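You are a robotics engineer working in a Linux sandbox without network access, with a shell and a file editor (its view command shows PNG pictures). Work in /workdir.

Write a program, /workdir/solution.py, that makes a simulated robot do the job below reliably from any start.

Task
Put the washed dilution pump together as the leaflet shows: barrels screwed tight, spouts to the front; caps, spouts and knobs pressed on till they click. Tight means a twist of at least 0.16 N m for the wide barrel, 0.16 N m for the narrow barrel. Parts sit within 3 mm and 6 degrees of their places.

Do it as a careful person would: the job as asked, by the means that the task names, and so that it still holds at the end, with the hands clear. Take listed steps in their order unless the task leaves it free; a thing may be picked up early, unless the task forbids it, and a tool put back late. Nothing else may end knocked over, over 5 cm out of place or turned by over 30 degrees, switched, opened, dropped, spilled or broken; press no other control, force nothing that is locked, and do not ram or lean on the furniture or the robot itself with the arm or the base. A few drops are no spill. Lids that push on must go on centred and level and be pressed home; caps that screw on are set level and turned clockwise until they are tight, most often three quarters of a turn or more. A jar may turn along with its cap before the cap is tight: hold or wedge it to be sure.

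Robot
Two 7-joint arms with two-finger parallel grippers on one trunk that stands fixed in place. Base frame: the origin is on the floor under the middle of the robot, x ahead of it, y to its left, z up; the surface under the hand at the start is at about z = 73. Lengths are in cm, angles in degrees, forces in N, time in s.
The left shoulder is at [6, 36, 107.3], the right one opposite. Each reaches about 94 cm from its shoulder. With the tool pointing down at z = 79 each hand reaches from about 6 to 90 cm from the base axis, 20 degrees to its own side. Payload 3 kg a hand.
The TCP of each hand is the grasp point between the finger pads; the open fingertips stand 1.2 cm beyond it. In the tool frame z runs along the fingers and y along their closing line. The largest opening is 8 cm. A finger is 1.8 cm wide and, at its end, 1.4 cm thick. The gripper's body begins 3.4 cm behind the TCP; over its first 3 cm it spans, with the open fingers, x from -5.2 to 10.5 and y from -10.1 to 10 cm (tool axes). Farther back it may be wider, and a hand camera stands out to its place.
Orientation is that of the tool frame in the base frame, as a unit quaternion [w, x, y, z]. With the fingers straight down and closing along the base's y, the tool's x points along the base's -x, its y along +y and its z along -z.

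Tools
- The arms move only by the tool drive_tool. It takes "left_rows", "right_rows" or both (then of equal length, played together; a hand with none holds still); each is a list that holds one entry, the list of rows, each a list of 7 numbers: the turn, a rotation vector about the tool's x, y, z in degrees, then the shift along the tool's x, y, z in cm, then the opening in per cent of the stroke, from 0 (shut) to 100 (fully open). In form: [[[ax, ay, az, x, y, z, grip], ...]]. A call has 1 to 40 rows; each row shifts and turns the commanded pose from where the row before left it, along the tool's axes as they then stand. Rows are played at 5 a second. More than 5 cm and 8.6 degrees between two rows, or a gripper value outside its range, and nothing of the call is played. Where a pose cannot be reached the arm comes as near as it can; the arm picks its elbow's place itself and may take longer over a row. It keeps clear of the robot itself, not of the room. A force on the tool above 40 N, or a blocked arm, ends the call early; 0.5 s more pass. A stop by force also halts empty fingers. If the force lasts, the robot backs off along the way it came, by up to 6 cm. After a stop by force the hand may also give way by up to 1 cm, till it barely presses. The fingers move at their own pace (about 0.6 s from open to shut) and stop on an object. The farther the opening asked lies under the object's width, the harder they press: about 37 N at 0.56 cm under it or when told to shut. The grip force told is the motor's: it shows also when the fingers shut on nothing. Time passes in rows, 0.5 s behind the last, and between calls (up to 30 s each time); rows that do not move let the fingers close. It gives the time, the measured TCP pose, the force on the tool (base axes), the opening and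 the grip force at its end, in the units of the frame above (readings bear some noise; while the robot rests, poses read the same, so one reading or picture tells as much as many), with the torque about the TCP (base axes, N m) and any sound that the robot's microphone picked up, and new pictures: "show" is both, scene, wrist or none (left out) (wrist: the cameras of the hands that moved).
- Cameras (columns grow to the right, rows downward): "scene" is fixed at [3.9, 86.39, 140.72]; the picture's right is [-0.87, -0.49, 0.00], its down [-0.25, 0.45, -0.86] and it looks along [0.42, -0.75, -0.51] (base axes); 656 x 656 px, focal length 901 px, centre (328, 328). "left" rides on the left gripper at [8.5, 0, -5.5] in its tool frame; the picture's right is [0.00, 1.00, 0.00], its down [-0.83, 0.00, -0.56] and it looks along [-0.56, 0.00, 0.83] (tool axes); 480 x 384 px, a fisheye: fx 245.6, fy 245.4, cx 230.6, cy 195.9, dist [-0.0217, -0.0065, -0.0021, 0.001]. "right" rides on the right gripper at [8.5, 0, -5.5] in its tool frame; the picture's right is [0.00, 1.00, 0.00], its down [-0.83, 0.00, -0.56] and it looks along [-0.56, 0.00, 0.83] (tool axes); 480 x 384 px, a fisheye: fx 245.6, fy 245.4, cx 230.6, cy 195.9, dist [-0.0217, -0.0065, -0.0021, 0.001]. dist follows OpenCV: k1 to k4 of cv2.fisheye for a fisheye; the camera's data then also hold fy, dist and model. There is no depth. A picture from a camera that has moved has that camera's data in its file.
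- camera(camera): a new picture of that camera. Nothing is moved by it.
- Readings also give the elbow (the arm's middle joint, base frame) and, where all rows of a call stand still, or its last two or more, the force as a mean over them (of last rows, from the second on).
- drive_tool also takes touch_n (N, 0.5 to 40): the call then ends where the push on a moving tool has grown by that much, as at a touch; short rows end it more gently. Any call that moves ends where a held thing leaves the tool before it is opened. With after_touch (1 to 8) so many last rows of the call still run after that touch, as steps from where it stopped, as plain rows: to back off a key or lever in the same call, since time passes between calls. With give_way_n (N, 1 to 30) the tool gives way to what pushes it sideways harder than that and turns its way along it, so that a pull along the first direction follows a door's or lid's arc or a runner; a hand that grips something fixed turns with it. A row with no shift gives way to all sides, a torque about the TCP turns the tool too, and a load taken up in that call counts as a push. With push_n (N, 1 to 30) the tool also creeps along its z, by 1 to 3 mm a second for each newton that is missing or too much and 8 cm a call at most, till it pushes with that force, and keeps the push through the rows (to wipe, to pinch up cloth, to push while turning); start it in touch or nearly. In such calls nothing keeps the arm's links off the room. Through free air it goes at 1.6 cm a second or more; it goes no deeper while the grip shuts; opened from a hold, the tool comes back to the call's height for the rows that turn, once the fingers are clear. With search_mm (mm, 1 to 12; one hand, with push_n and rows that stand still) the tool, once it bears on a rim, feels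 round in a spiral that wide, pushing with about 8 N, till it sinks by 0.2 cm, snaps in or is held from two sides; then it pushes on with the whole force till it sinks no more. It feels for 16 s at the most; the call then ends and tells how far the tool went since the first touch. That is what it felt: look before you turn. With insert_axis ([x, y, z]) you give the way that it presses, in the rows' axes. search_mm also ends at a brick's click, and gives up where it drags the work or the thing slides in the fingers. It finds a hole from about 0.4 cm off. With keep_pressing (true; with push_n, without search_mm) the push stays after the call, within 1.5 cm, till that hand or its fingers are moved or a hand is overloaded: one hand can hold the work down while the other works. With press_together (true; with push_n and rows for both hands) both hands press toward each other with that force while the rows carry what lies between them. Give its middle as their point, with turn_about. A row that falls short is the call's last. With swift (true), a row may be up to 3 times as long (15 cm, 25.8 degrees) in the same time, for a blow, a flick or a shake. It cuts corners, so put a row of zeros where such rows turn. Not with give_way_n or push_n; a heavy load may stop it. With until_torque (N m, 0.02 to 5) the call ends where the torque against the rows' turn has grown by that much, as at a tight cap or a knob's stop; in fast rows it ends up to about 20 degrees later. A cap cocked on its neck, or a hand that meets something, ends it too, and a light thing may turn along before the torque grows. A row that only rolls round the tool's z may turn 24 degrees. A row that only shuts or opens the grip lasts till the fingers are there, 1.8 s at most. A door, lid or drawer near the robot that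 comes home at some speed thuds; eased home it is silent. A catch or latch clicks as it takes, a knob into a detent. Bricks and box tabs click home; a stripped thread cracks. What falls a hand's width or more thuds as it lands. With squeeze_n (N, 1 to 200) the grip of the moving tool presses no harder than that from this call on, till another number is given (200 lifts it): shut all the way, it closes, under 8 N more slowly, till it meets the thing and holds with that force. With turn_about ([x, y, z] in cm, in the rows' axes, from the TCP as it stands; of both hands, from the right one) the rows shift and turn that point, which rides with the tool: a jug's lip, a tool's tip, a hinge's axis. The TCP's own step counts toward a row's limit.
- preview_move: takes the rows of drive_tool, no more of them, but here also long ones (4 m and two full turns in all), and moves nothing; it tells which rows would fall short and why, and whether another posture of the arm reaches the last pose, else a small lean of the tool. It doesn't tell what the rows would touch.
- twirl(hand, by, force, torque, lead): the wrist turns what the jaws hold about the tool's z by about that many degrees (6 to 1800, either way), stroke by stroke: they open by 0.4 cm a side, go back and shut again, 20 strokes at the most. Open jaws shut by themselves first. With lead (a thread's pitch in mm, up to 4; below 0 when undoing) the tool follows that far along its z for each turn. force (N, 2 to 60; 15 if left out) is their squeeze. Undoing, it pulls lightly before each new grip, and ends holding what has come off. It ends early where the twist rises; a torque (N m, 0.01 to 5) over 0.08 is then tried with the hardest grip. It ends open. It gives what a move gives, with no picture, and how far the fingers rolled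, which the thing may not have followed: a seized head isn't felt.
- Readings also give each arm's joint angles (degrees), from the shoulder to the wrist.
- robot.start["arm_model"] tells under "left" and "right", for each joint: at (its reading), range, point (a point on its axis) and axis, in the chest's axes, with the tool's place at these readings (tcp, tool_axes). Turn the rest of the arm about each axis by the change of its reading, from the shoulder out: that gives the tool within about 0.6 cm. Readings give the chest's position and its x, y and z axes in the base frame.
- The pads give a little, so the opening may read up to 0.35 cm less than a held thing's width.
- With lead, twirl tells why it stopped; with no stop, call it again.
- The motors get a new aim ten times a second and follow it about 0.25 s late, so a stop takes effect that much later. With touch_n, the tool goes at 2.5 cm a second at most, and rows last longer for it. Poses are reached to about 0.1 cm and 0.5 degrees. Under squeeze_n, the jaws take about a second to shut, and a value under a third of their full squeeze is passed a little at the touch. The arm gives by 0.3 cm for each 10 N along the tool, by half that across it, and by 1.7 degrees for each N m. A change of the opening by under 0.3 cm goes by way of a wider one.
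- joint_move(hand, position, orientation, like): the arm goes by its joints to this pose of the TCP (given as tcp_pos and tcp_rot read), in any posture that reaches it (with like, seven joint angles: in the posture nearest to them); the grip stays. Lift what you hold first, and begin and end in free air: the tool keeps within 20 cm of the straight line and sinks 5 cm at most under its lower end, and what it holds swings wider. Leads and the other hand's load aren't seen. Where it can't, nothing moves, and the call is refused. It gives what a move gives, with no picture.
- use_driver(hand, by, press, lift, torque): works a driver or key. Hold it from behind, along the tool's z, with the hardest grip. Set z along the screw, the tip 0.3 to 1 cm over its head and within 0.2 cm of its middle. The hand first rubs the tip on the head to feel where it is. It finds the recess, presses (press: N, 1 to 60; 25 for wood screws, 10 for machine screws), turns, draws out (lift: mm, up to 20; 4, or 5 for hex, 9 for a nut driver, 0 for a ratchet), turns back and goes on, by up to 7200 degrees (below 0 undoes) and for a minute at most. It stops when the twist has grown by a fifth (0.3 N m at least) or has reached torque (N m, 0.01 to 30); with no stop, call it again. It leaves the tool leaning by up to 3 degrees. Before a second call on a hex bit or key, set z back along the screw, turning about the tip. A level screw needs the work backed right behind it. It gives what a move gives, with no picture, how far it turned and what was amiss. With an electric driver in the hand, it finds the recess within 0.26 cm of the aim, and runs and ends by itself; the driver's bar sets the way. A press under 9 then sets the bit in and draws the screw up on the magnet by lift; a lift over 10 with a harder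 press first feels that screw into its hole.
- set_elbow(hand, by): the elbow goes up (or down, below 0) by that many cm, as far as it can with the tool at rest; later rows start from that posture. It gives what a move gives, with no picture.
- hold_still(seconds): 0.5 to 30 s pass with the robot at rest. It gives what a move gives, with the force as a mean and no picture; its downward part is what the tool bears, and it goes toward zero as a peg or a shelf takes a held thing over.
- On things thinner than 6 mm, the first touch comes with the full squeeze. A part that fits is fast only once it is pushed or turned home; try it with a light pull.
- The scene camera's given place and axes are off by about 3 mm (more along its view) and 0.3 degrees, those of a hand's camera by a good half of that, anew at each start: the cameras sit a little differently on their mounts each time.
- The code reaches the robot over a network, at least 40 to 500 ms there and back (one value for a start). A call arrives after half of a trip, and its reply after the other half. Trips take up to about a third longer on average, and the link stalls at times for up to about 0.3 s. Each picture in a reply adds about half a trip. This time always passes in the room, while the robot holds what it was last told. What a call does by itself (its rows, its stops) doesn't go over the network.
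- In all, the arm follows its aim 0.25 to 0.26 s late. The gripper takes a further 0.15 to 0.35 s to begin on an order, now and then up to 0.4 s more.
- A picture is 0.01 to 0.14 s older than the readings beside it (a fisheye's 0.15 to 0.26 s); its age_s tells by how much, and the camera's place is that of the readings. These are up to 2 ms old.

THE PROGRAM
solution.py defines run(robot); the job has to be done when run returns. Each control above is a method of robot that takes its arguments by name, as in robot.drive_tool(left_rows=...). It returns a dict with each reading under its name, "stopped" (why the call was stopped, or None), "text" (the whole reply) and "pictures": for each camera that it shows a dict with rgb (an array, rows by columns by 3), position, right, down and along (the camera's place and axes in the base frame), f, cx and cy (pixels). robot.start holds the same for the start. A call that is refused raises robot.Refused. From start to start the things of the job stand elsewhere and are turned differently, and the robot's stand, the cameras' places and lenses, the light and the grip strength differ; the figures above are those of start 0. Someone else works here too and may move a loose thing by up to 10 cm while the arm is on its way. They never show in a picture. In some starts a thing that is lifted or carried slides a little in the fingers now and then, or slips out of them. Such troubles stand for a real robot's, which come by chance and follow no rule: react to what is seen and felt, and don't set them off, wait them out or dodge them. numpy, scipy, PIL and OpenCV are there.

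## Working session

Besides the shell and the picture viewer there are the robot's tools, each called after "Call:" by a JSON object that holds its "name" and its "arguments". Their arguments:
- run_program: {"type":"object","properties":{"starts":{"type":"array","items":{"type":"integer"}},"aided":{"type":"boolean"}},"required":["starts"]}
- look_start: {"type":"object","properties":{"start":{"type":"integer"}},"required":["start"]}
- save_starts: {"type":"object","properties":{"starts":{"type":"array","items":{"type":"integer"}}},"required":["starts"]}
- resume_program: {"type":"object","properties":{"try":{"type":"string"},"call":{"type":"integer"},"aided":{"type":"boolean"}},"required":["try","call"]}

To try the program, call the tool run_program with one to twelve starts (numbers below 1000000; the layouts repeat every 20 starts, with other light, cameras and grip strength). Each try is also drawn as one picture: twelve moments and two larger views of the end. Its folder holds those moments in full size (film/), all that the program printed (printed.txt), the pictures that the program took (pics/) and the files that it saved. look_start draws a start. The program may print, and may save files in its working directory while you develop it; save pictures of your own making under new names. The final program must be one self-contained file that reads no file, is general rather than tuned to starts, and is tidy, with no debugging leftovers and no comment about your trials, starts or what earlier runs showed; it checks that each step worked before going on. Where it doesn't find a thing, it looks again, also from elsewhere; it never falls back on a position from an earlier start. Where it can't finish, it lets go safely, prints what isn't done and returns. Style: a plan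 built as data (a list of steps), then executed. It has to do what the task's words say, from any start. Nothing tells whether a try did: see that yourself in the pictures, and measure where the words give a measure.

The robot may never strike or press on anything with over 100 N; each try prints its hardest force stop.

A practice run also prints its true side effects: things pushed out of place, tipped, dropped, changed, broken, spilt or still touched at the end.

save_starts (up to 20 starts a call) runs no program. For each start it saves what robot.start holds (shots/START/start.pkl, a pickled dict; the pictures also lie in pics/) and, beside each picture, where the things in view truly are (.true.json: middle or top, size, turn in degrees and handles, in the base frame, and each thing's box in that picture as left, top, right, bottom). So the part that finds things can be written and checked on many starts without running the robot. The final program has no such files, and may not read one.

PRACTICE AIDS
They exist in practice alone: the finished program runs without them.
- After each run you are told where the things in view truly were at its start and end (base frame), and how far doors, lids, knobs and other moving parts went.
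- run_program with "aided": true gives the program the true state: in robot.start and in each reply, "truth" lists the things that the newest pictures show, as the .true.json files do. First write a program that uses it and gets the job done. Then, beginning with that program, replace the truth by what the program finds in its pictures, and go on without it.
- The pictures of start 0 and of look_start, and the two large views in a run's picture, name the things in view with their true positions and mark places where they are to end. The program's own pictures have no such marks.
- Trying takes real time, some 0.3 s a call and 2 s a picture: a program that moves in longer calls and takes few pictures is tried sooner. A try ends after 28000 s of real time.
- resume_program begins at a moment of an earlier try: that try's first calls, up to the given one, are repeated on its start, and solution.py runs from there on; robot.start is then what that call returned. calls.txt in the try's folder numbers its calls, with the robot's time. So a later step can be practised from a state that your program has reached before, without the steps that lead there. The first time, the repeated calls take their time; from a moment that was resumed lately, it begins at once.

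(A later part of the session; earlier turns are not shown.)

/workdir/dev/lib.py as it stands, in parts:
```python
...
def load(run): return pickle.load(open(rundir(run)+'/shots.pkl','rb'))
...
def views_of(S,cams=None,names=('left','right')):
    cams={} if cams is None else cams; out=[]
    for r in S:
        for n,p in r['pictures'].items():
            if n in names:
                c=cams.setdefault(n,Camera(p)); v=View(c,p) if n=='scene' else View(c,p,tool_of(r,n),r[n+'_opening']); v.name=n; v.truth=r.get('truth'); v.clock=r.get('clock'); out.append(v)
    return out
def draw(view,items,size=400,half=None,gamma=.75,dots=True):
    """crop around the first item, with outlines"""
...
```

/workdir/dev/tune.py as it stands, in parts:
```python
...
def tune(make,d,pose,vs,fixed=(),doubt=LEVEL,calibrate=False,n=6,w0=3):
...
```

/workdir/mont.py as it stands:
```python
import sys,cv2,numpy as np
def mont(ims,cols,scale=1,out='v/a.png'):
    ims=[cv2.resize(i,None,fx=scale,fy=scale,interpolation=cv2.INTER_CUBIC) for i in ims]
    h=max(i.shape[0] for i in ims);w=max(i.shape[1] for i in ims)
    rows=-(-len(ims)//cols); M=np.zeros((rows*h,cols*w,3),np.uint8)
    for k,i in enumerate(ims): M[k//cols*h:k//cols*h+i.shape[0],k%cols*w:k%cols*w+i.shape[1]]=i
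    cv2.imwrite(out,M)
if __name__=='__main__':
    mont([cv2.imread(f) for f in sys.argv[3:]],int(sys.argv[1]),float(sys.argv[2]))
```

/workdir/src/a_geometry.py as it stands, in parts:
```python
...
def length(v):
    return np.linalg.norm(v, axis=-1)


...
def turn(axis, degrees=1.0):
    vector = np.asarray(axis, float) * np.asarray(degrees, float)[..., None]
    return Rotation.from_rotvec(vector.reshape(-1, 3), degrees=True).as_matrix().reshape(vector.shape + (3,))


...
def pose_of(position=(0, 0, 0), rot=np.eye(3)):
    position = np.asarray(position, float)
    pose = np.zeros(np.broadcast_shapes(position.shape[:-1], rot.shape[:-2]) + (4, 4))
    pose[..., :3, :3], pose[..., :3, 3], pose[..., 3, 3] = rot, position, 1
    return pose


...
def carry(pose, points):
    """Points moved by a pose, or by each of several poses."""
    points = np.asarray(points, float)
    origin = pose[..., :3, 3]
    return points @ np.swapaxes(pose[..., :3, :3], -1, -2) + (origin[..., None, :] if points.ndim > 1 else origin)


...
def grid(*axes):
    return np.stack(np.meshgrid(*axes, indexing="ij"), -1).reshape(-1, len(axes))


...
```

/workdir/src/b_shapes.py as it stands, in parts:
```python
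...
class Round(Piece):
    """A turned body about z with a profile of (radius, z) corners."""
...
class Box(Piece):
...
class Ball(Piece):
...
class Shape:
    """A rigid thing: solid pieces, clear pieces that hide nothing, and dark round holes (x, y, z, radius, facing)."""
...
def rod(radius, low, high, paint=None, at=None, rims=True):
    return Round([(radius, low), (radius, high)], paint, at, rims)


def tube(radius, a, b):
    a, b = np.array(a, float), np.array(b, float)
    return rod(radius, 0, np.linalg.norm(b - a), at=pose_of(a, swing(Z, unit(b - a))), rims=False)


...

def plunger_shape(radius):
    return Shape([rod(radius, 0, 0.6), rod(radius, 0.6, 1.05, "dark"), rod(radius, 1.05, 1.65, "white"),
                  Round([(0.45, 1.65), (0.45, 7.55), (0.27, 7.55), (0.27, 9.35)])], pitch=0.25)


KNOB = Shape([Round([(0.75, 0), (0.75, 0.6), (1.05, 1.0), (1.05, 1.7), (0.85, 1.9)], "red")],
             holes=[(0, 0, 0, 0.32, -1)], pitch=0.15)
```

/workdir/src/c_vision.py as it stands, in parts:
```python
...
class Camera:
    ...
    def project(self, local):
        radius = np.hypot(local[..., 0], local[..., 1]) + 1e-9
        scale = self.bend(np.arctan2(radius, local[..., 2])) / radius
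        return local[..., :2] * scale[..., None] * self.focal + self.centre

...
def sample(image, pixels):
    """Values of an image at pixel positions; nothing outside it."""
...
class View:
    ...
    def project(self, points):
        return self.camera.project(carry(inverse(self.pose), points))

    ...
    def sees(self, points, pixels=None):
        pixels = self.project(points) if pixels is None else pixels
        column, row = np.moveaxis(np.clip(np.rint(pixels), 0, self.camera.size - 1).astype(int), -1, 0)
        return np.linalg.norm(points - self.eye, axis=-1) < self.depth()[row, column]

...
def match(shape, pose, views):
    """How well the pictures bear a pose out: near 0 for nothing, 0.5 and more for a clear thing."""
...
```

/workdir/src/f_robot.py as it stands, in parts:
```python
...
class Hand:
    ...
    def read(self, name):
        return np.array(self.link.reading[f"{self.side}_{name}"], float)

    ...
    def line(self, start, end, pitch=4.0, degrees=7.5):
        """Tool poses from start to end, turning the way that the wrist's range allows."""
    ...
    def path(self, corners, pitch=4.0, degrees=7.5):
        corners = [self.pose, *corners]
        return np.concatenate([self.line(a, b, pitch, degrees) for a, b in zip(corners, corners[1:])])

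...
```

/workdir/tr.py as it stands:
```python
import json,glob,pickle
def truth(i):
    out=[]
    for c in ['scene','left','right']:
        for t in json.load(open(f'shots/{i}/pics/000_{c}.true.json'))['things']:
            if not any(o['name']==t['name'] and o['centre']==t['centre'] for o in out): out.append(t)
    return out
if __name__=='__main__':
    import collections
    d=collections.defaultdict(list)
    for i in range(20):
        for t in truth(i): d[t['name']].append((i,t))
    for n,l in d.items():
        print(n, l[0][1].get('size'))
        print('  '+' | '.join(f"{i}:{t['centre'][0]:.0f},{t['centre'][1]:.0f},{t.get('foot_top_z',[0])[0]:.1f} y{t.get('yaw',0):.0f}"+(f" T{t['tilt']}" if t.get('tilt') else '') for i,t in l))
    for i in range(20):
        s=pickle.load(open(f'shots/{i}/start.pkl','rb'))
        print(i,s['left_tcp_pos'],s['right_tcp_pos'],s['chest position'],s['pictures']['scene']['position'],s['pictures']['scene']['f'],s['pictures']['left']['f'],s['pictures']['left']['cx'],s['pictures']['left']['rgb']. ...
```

View /workdir/v/a.png

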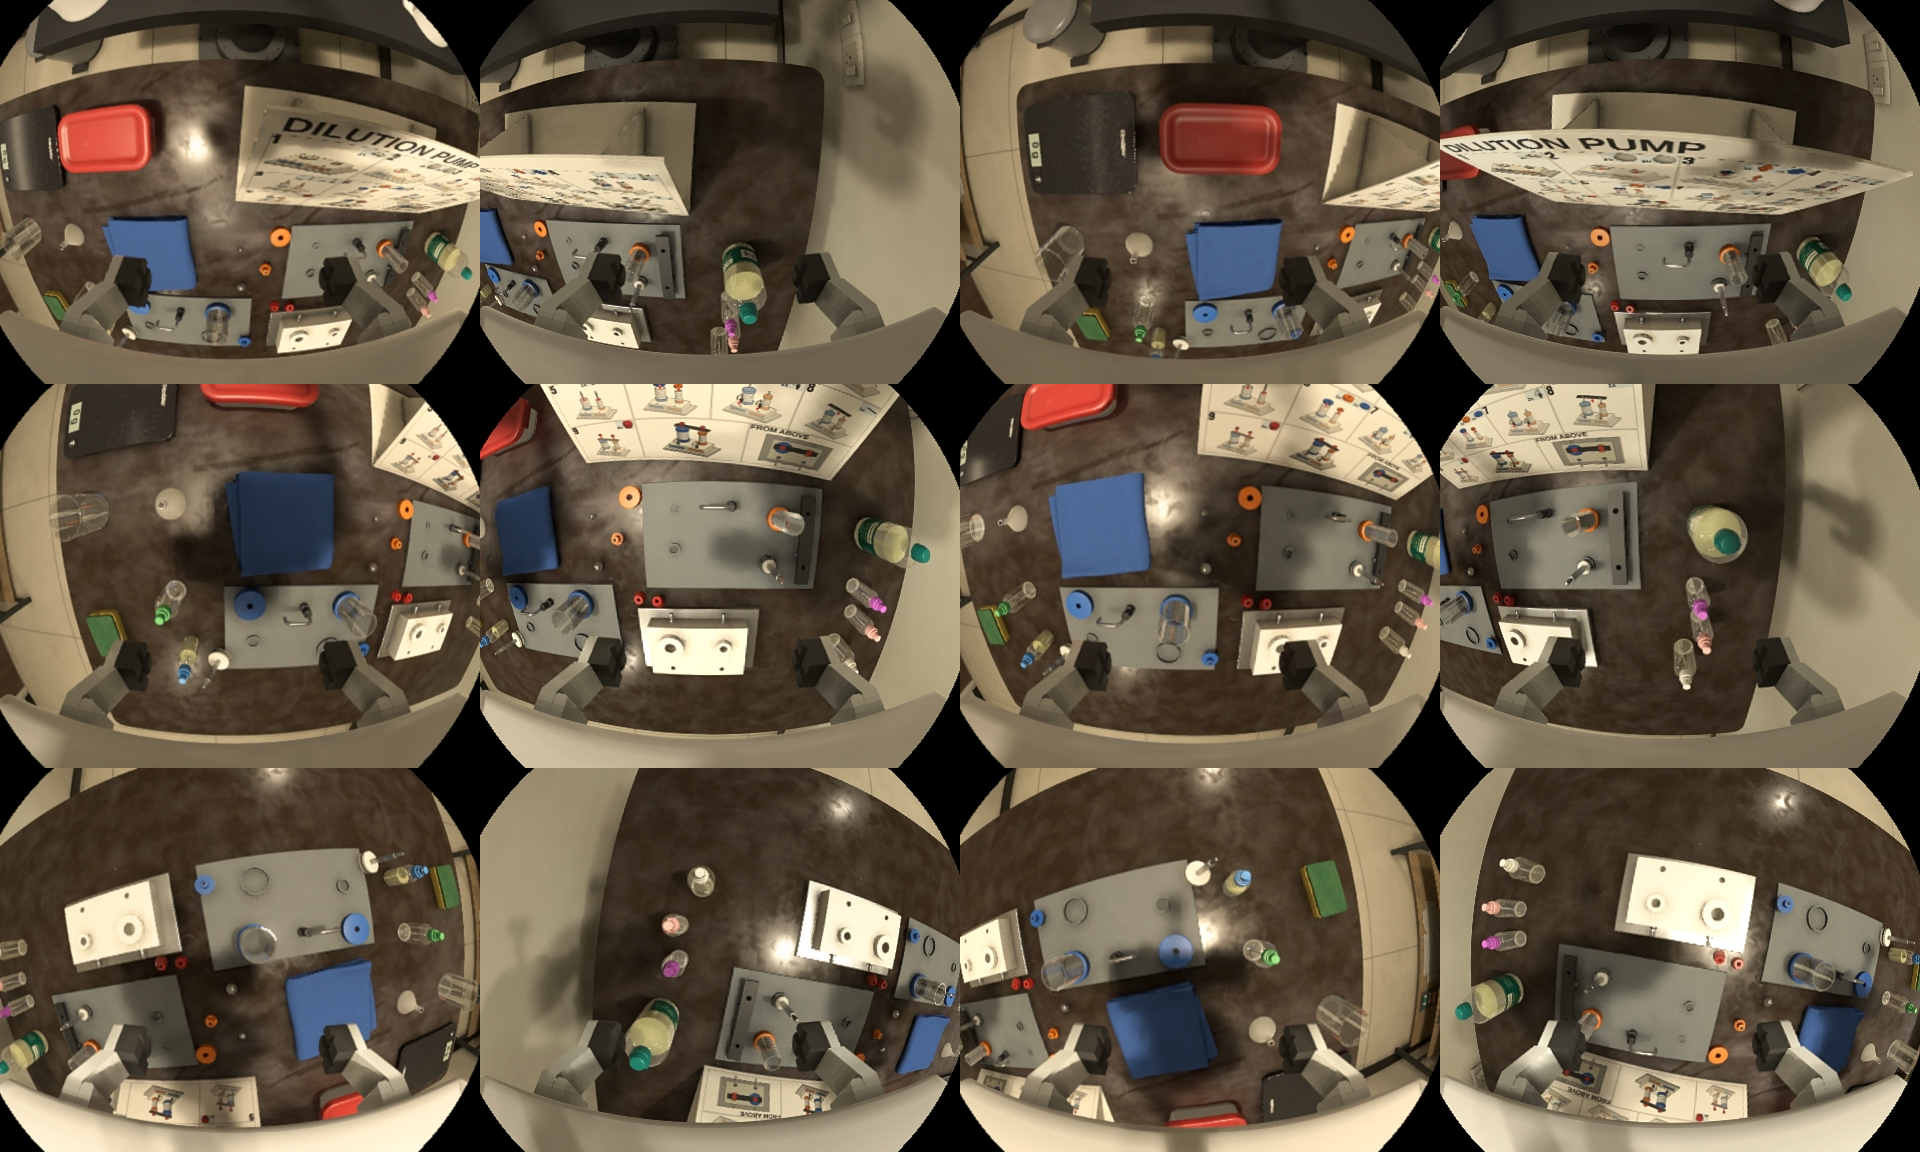

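View /workdir/v/b.png

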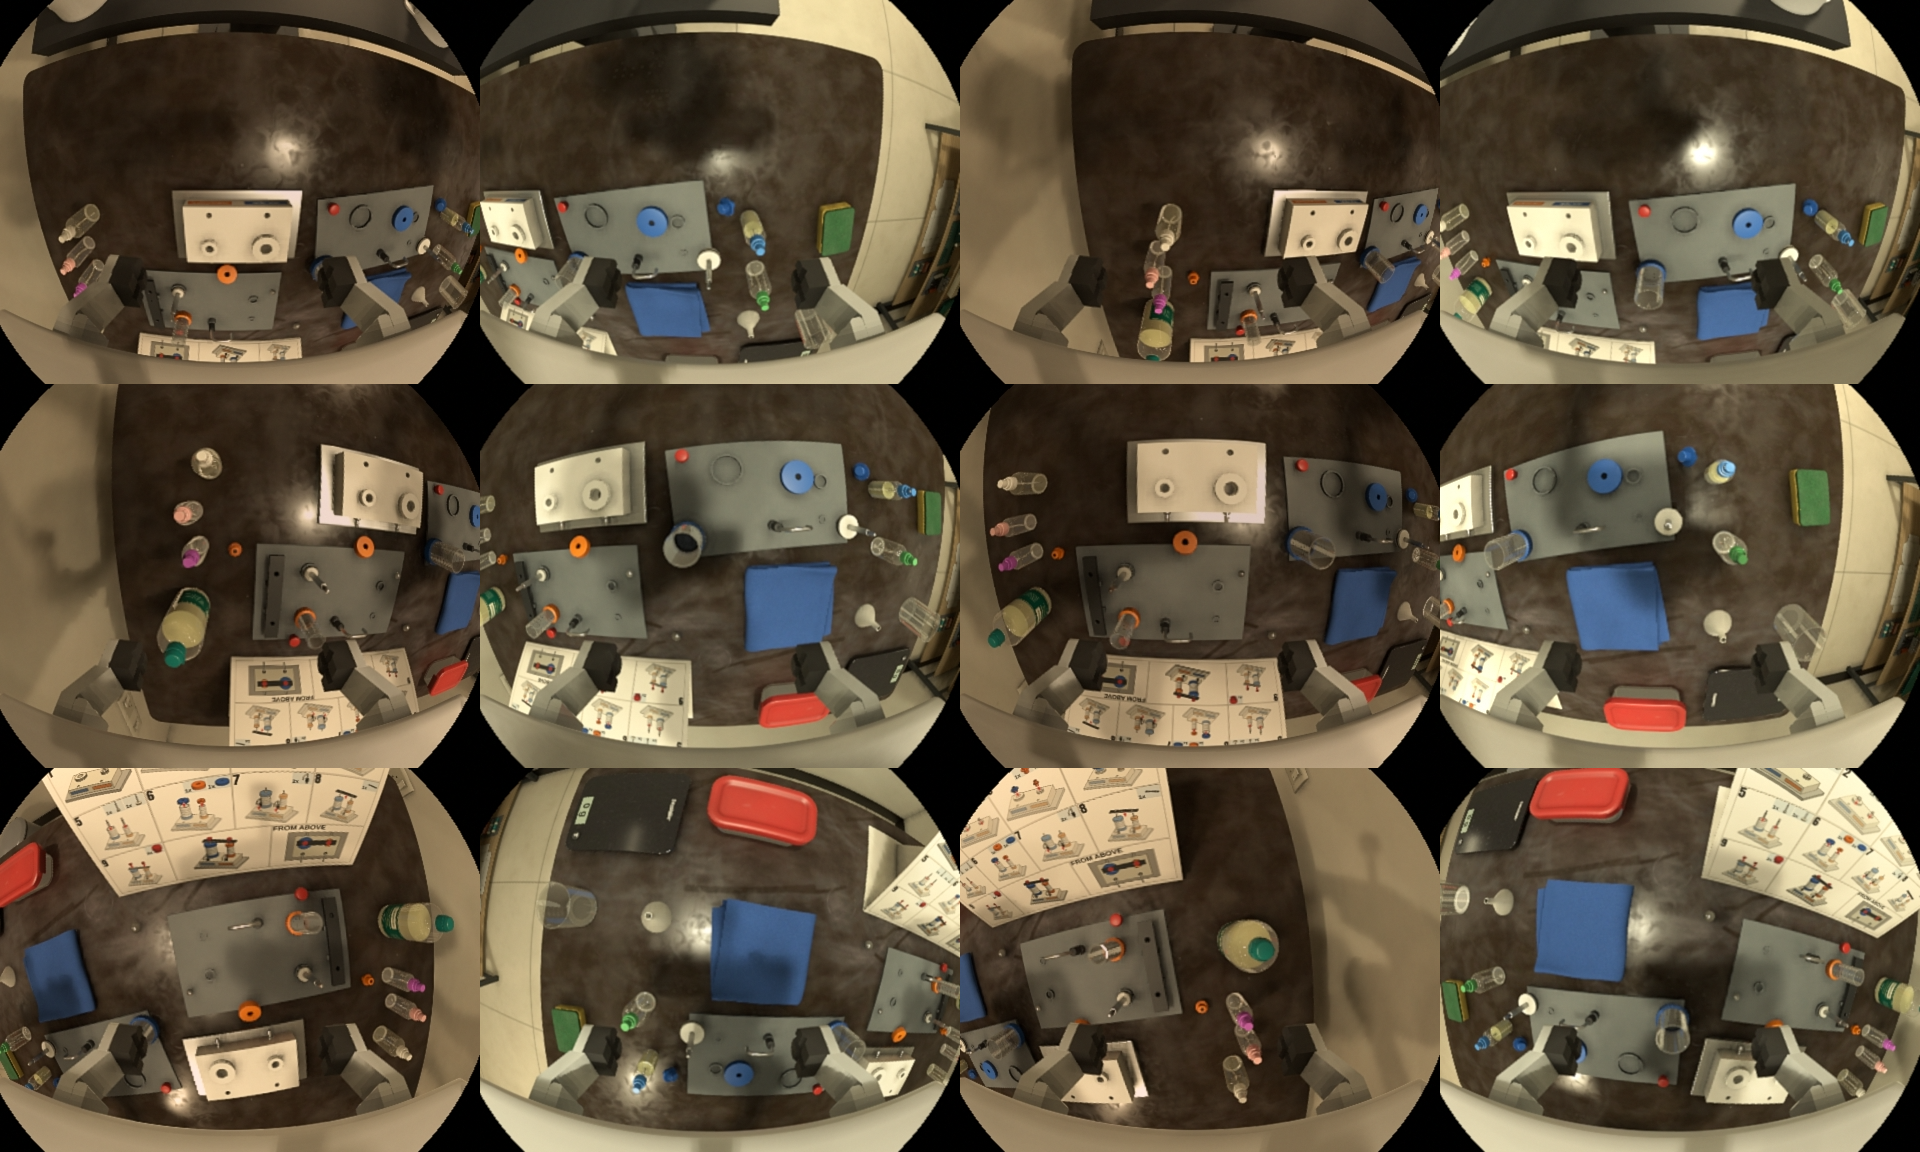

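```bash
cd /workdir && cat > t.py <<'EOF'
import sys; sys.path.insert(0,'dev')
from tune import *
def spout(d):
    rp,hp,rb,hb,rt,top,reach,b1,b2,out=d
    pts=[(0,0,hb),(0,0,top-b1),(b1*.29,0,top-b1*.29),(b1,0,top),(reach-b2,0,top),(reach-b2*.29,0,top-b2*.29),(reach,0,top-b2),(reach,0,out)]
    return Shape([Round([(rp,0),(rp,hp),(rb,hp),(rb,hb)],'dark')]+[tube(rt,a,b) for a,b in zip(pts,pts[1:])],pitch=.2)
cams={}
S=load('009'); v9=views_of(S,cams,('left',))[-4:]
cams['left'].mount=pickle.load(open('mount0.pkl','rb'))['left']
print([t for t in v9[-1].truth if t['name']=='spout'])
d=[.4,1.2,.75,3.3,.27,6.3,4.25,.95,.95,4.1]
sh=spout(d); best=[]
for side in (1,-1):
  for hd in range(0,360,10):
    R=turn(Z,hd)@turn(X,90*side)
    for x,y in grid(np.arange(55,58.1,.5),np.arange(23,26.1,.5)):
        P=pose_of(np.array([x,y,74.4])-R@sh.middle,R); best.append((match(sh,P,v9[2:3]),P))
best.sort(key=lambda a:-a[0]); 
P=max((fit(sh,b[1],v9) for b in best[:10]),key=lambda P:match(sh,P,v9))
d,P=tune(spout,d,P,v9,doubt=FREE,n=8)
mont([draw(v,[(spout(d),P)],450) for v in v9],4)
EOF
time python3 t.py
```

```text
[{'name': 'spout', 'centre': [54.5, 23.6, 74.3], 'size': [1.5, 5.3, 6.6], 'yaw': -103.0, 'tilt': 90, 'foot_top_z': [73.3, 75.4]}, {'name': 'spout', 'centre': [77.8, -10.1, 77.2], 'size': [1.5, 5.3, 6.6], 'yaw': 176.0, 'tilt': 4, 'foot_top_z': [73.7, 80.7]}]
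[0.37 1.17 0.73 3.39 0.24 6.3  4.21 0.88 0.85 4.1 ] [57.77 20.99 74.44] [-76.2  -58.33  62.67] match 0.5475330991227287 rms 0.4666381063583293
real	0m34.018s
user	0m33.909s
sys	0m0.260s
```

View /workdir/v/a.png

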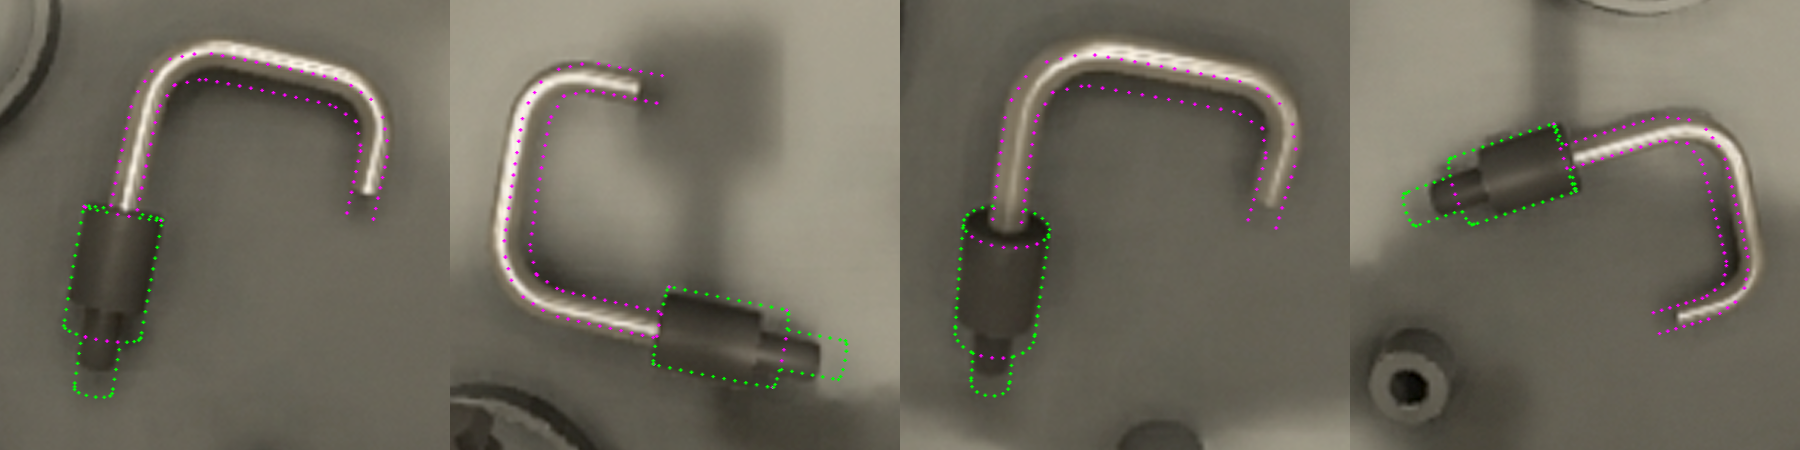

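```bash
cd /workdir && python3 - <<'EOF'
s=open('t.py').read()
i=s.index('d=[.4'); 
s=s[:i]+'''
d=[.4,1.1,.75,2.95,.27,6.3,4.25,1.0,1.0,4.1]
P=pose_of([57.77,20.99,74.44],turn([-76.2,-58.33,62.67]))@pose_of(.48*Z)
d,P=tune(spout,d,P,v9,doubt=FREE,n=8)
mont([draw(v,[(spout(d),P)],450) for v in v9],4)
print(carry(P,spout(d).middle))
'''
open('t.py','w').write(s)
EOF
python3 t.py
```

```text
[{'name': 'spout', 'centre': [54.5, 23.6, 74.3], 'size': [1.5, 5.3, 6.6], 'yaw': -103.0, 'tilt': 90, 'foot_top_z': [73.3, 75.4]}, {'name': 'spout', 'centre': [77.8, -10.1, 77.2], 'size': [1.5, 5.3, 6.6], 'yaw': 176.0, 'tilt': 4, 'foot_top_z': [73.7, 80.7]}]
[0.36 1.14 0.72 2.98 0.22 6.26 4.23 0.99 1.04 4.1 ] [57.25 21.09 74.53] [-79.35 -54.86  66.45] match 0.6677319552672016 rms 0.45346925367833446
[54.48 23.59 74.31]
```

View /workdir/v/a.png

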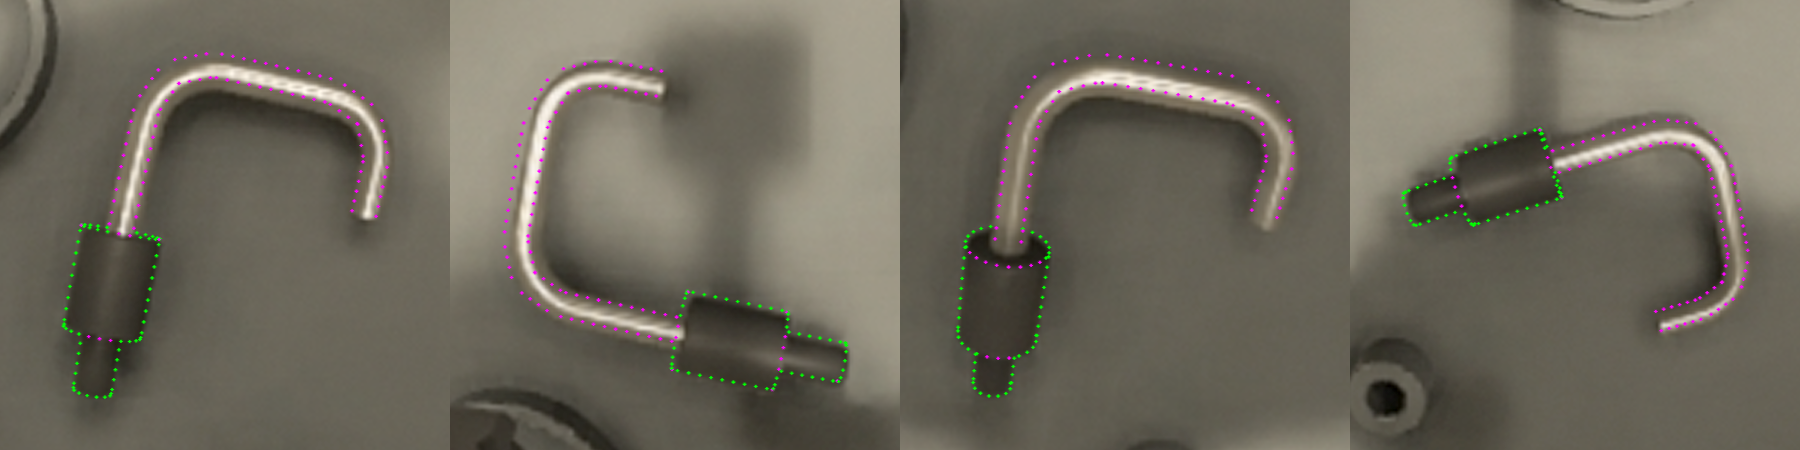

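```bash
cd /workdir && python3 - <<'EOF'
s=open('src/b_shapes.py').read()
i=s.index('def plunger_shape')
s=s[:i]+'''def plunger_shape(radius):
    return Shape([rod(radius, 0, 0.5), rod(radius, 0.5, 0.9, "dark"), rod(radius, 0.9, 1.5, "white"),
                  Round([(0.45, 1.5), (0.45, 7.5), (0.29, 7.5), (0.29, 9.35)])], pitch=0.25)


def spout_shape():
    bends = [(0, 0, 3.0), (0, 0, 5.3), (0.3, 0, 6.0), (1, 0, 6.3), (3.25, 0, 6.3), (3.95, 0, 6.0), (4.25, 0, 5.3), (4.25, 0, 4.1)]
    return Shape([Round([(0.37, 0), (0.37, 1.15), (0.73, 1.15), (0.73, 3.0)], "dark")]
                 + [tube(0.25, a, b) for a, b in zip(bends, bends[1:])])


KNOB = Shape([Round([(0.75, 0), (0.75, 0.6), (1.05, 1.0), (1.05, 1.7), (0.85, 1.9)], "red")],
             holes=[(0, 0, 0, 0.32, -1)], pitch=0.15)
SPOUT = spout_shape()
BAR = Shape([Box((-7.5, -1.2, 0), (7.5, 1.2, 0.8), "dark")], holes=[(x, 0, 0.8, 0.38, 1) for x in (-4.5, 4.5)], pitch=0.4)
BASE = Shape([Box((-6.5, -10.9, 0), (6.5, 10.9, 1.4)), Box((-5.1, -8.5, 1.4), (5.1, 8.5, 5), "white"),
              rod(2.2, 5, 6.2, at=pose_of((1.7, 4.5, 0))), rod(1.3, 5, 6.2, at=pose_of((1.7, -4.5, 0)))],
             holes=[(1.7, 4.5, 6.2, 0.96, 1), (1.7, -4.5, 6.2, 0.66, 1), (-3.7, 4.5, 5, 0.45, 1), (-3.7, -4.5, 5, 0.45, 1)],
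             pitch=0.4)

'''
open('src/b_shapes.py','w').write(s)
EOF
cat > t.py <<'EOF'
import sys; sys.path.insert(0,'dev')
from lib import *
def ortho(views,z,k=8):
    xs,ys=np.arange(100,20,-1/k),np.arange(60,-60,-1/k)
    P=grid(xs,ys,[z]); st=[]
    for v in views:
        px=v.project(P); im=sample(v.rgb,px); ok=v.sees(P,px)&(length(P-v.eye)<48)
        im[~ok]=np.nan; st.append(im)
    return np.nan_to_num(np.nanmedian(st,0)).reshape(len(xs),len(ys),3)
ims=[]
for r in('010_start0','010_start2','010_start8','010_start18'):
    vs=views_of(load(r))[2:]
    o=ortho(vs,73.8); im=(255*(o/255)**.75).astype(np.uint8)[...,::-1].copy()
    for k in range(0,960,80): cv2.line(im,(k,0),(k,8),(0,255,0)); cv2.line(im,(0,k),(8,k),(0,255,0))
    ims.append(im)
mont(ims,2)
EOF
time python3 t.py 2>/dev/null
```

```text
real	0m29.514s
user	0m21.676s
sys	0m14.129s
```

View /workdir/v/a.png

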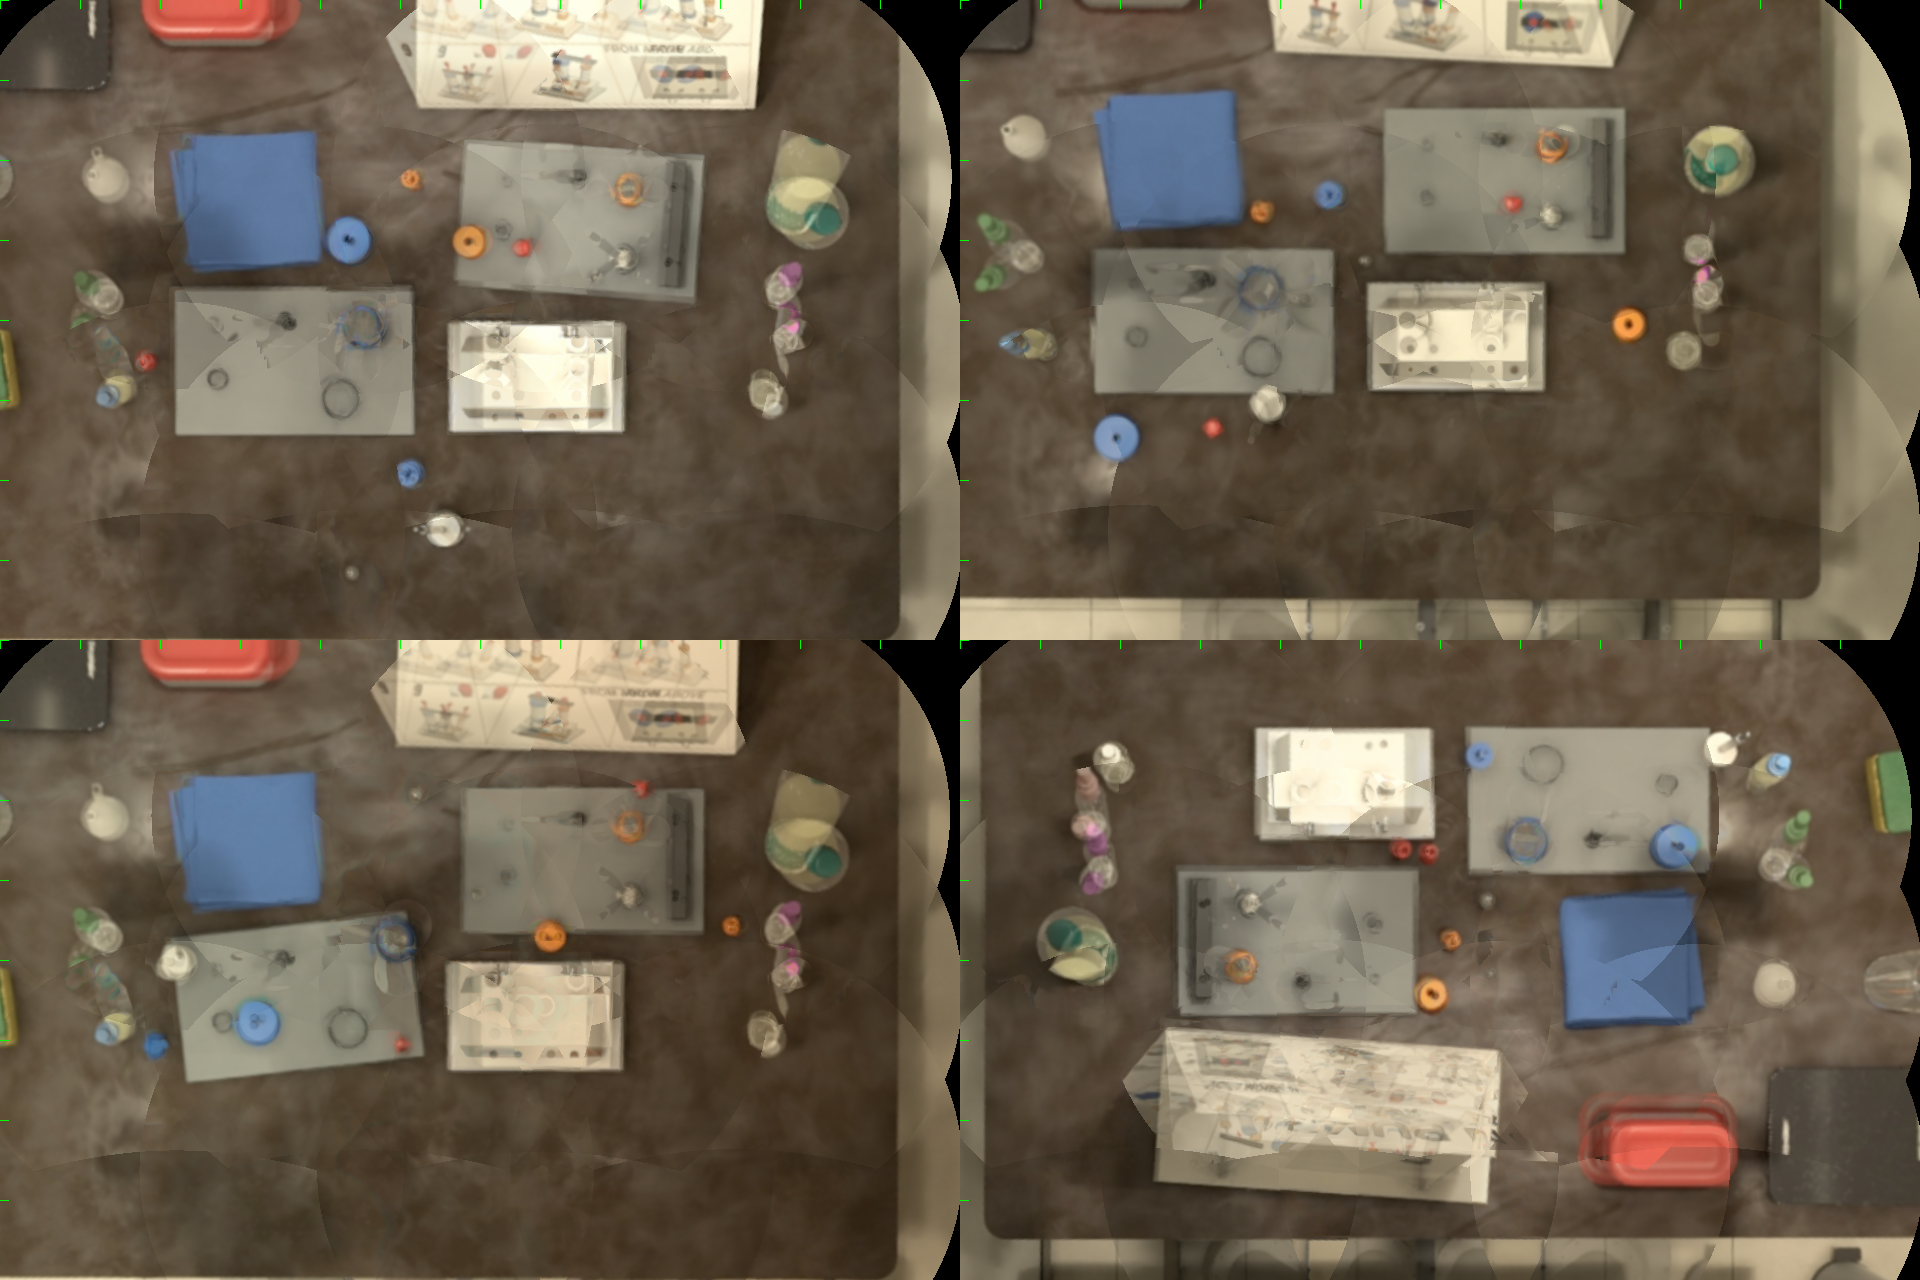

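```bash
cd /workdir && cat > t.py <<'EOF'
import sys; sys.path.insert(0,'dev')
from lib import *
ims=[]
for s in (0,2,8,18):
    vs=views_of(load(f'010_start{s}'))[2:]
    for t in start_truth(s):
        if 'ball' in t['name']:
            c=np.array(t['centre']); r=t['size'][0]/2
            ok=sorted([v for v in vs if v.sees(c)],key=lambda v:length(v.eye-c))[:4]
            for v in ok: ims.append(draw(v,[(Shape([Ball(r)]),pose_of(c-r*Z))],150,half=14,dots=False))
            ims+=[ims[-1]*0]*(4-len(ok))
for run in ('003','004','005','006','007'):
  try: vs=views_of(load(run))
  except Exception as e: continue
  for v in vs:
    for t in v.truth or []:
        c=np.array(t['centre'])
        if 'ball' in t['name'] and c[2]<75 and v.sees(c) and length(v.eye-c)<24:
            r=t['size'][0]/2; ims.append(draw(v,[(Shape([Ball(r)]),pose_of(c-r*Z))],150,half=25,dots=False))
mont(ims[:56],8)
EOF
time python3 t.py 2>&1 | tail -3
```

```text
real	0m10.029s
user	0m8.484s
sys	0m1.740s
```

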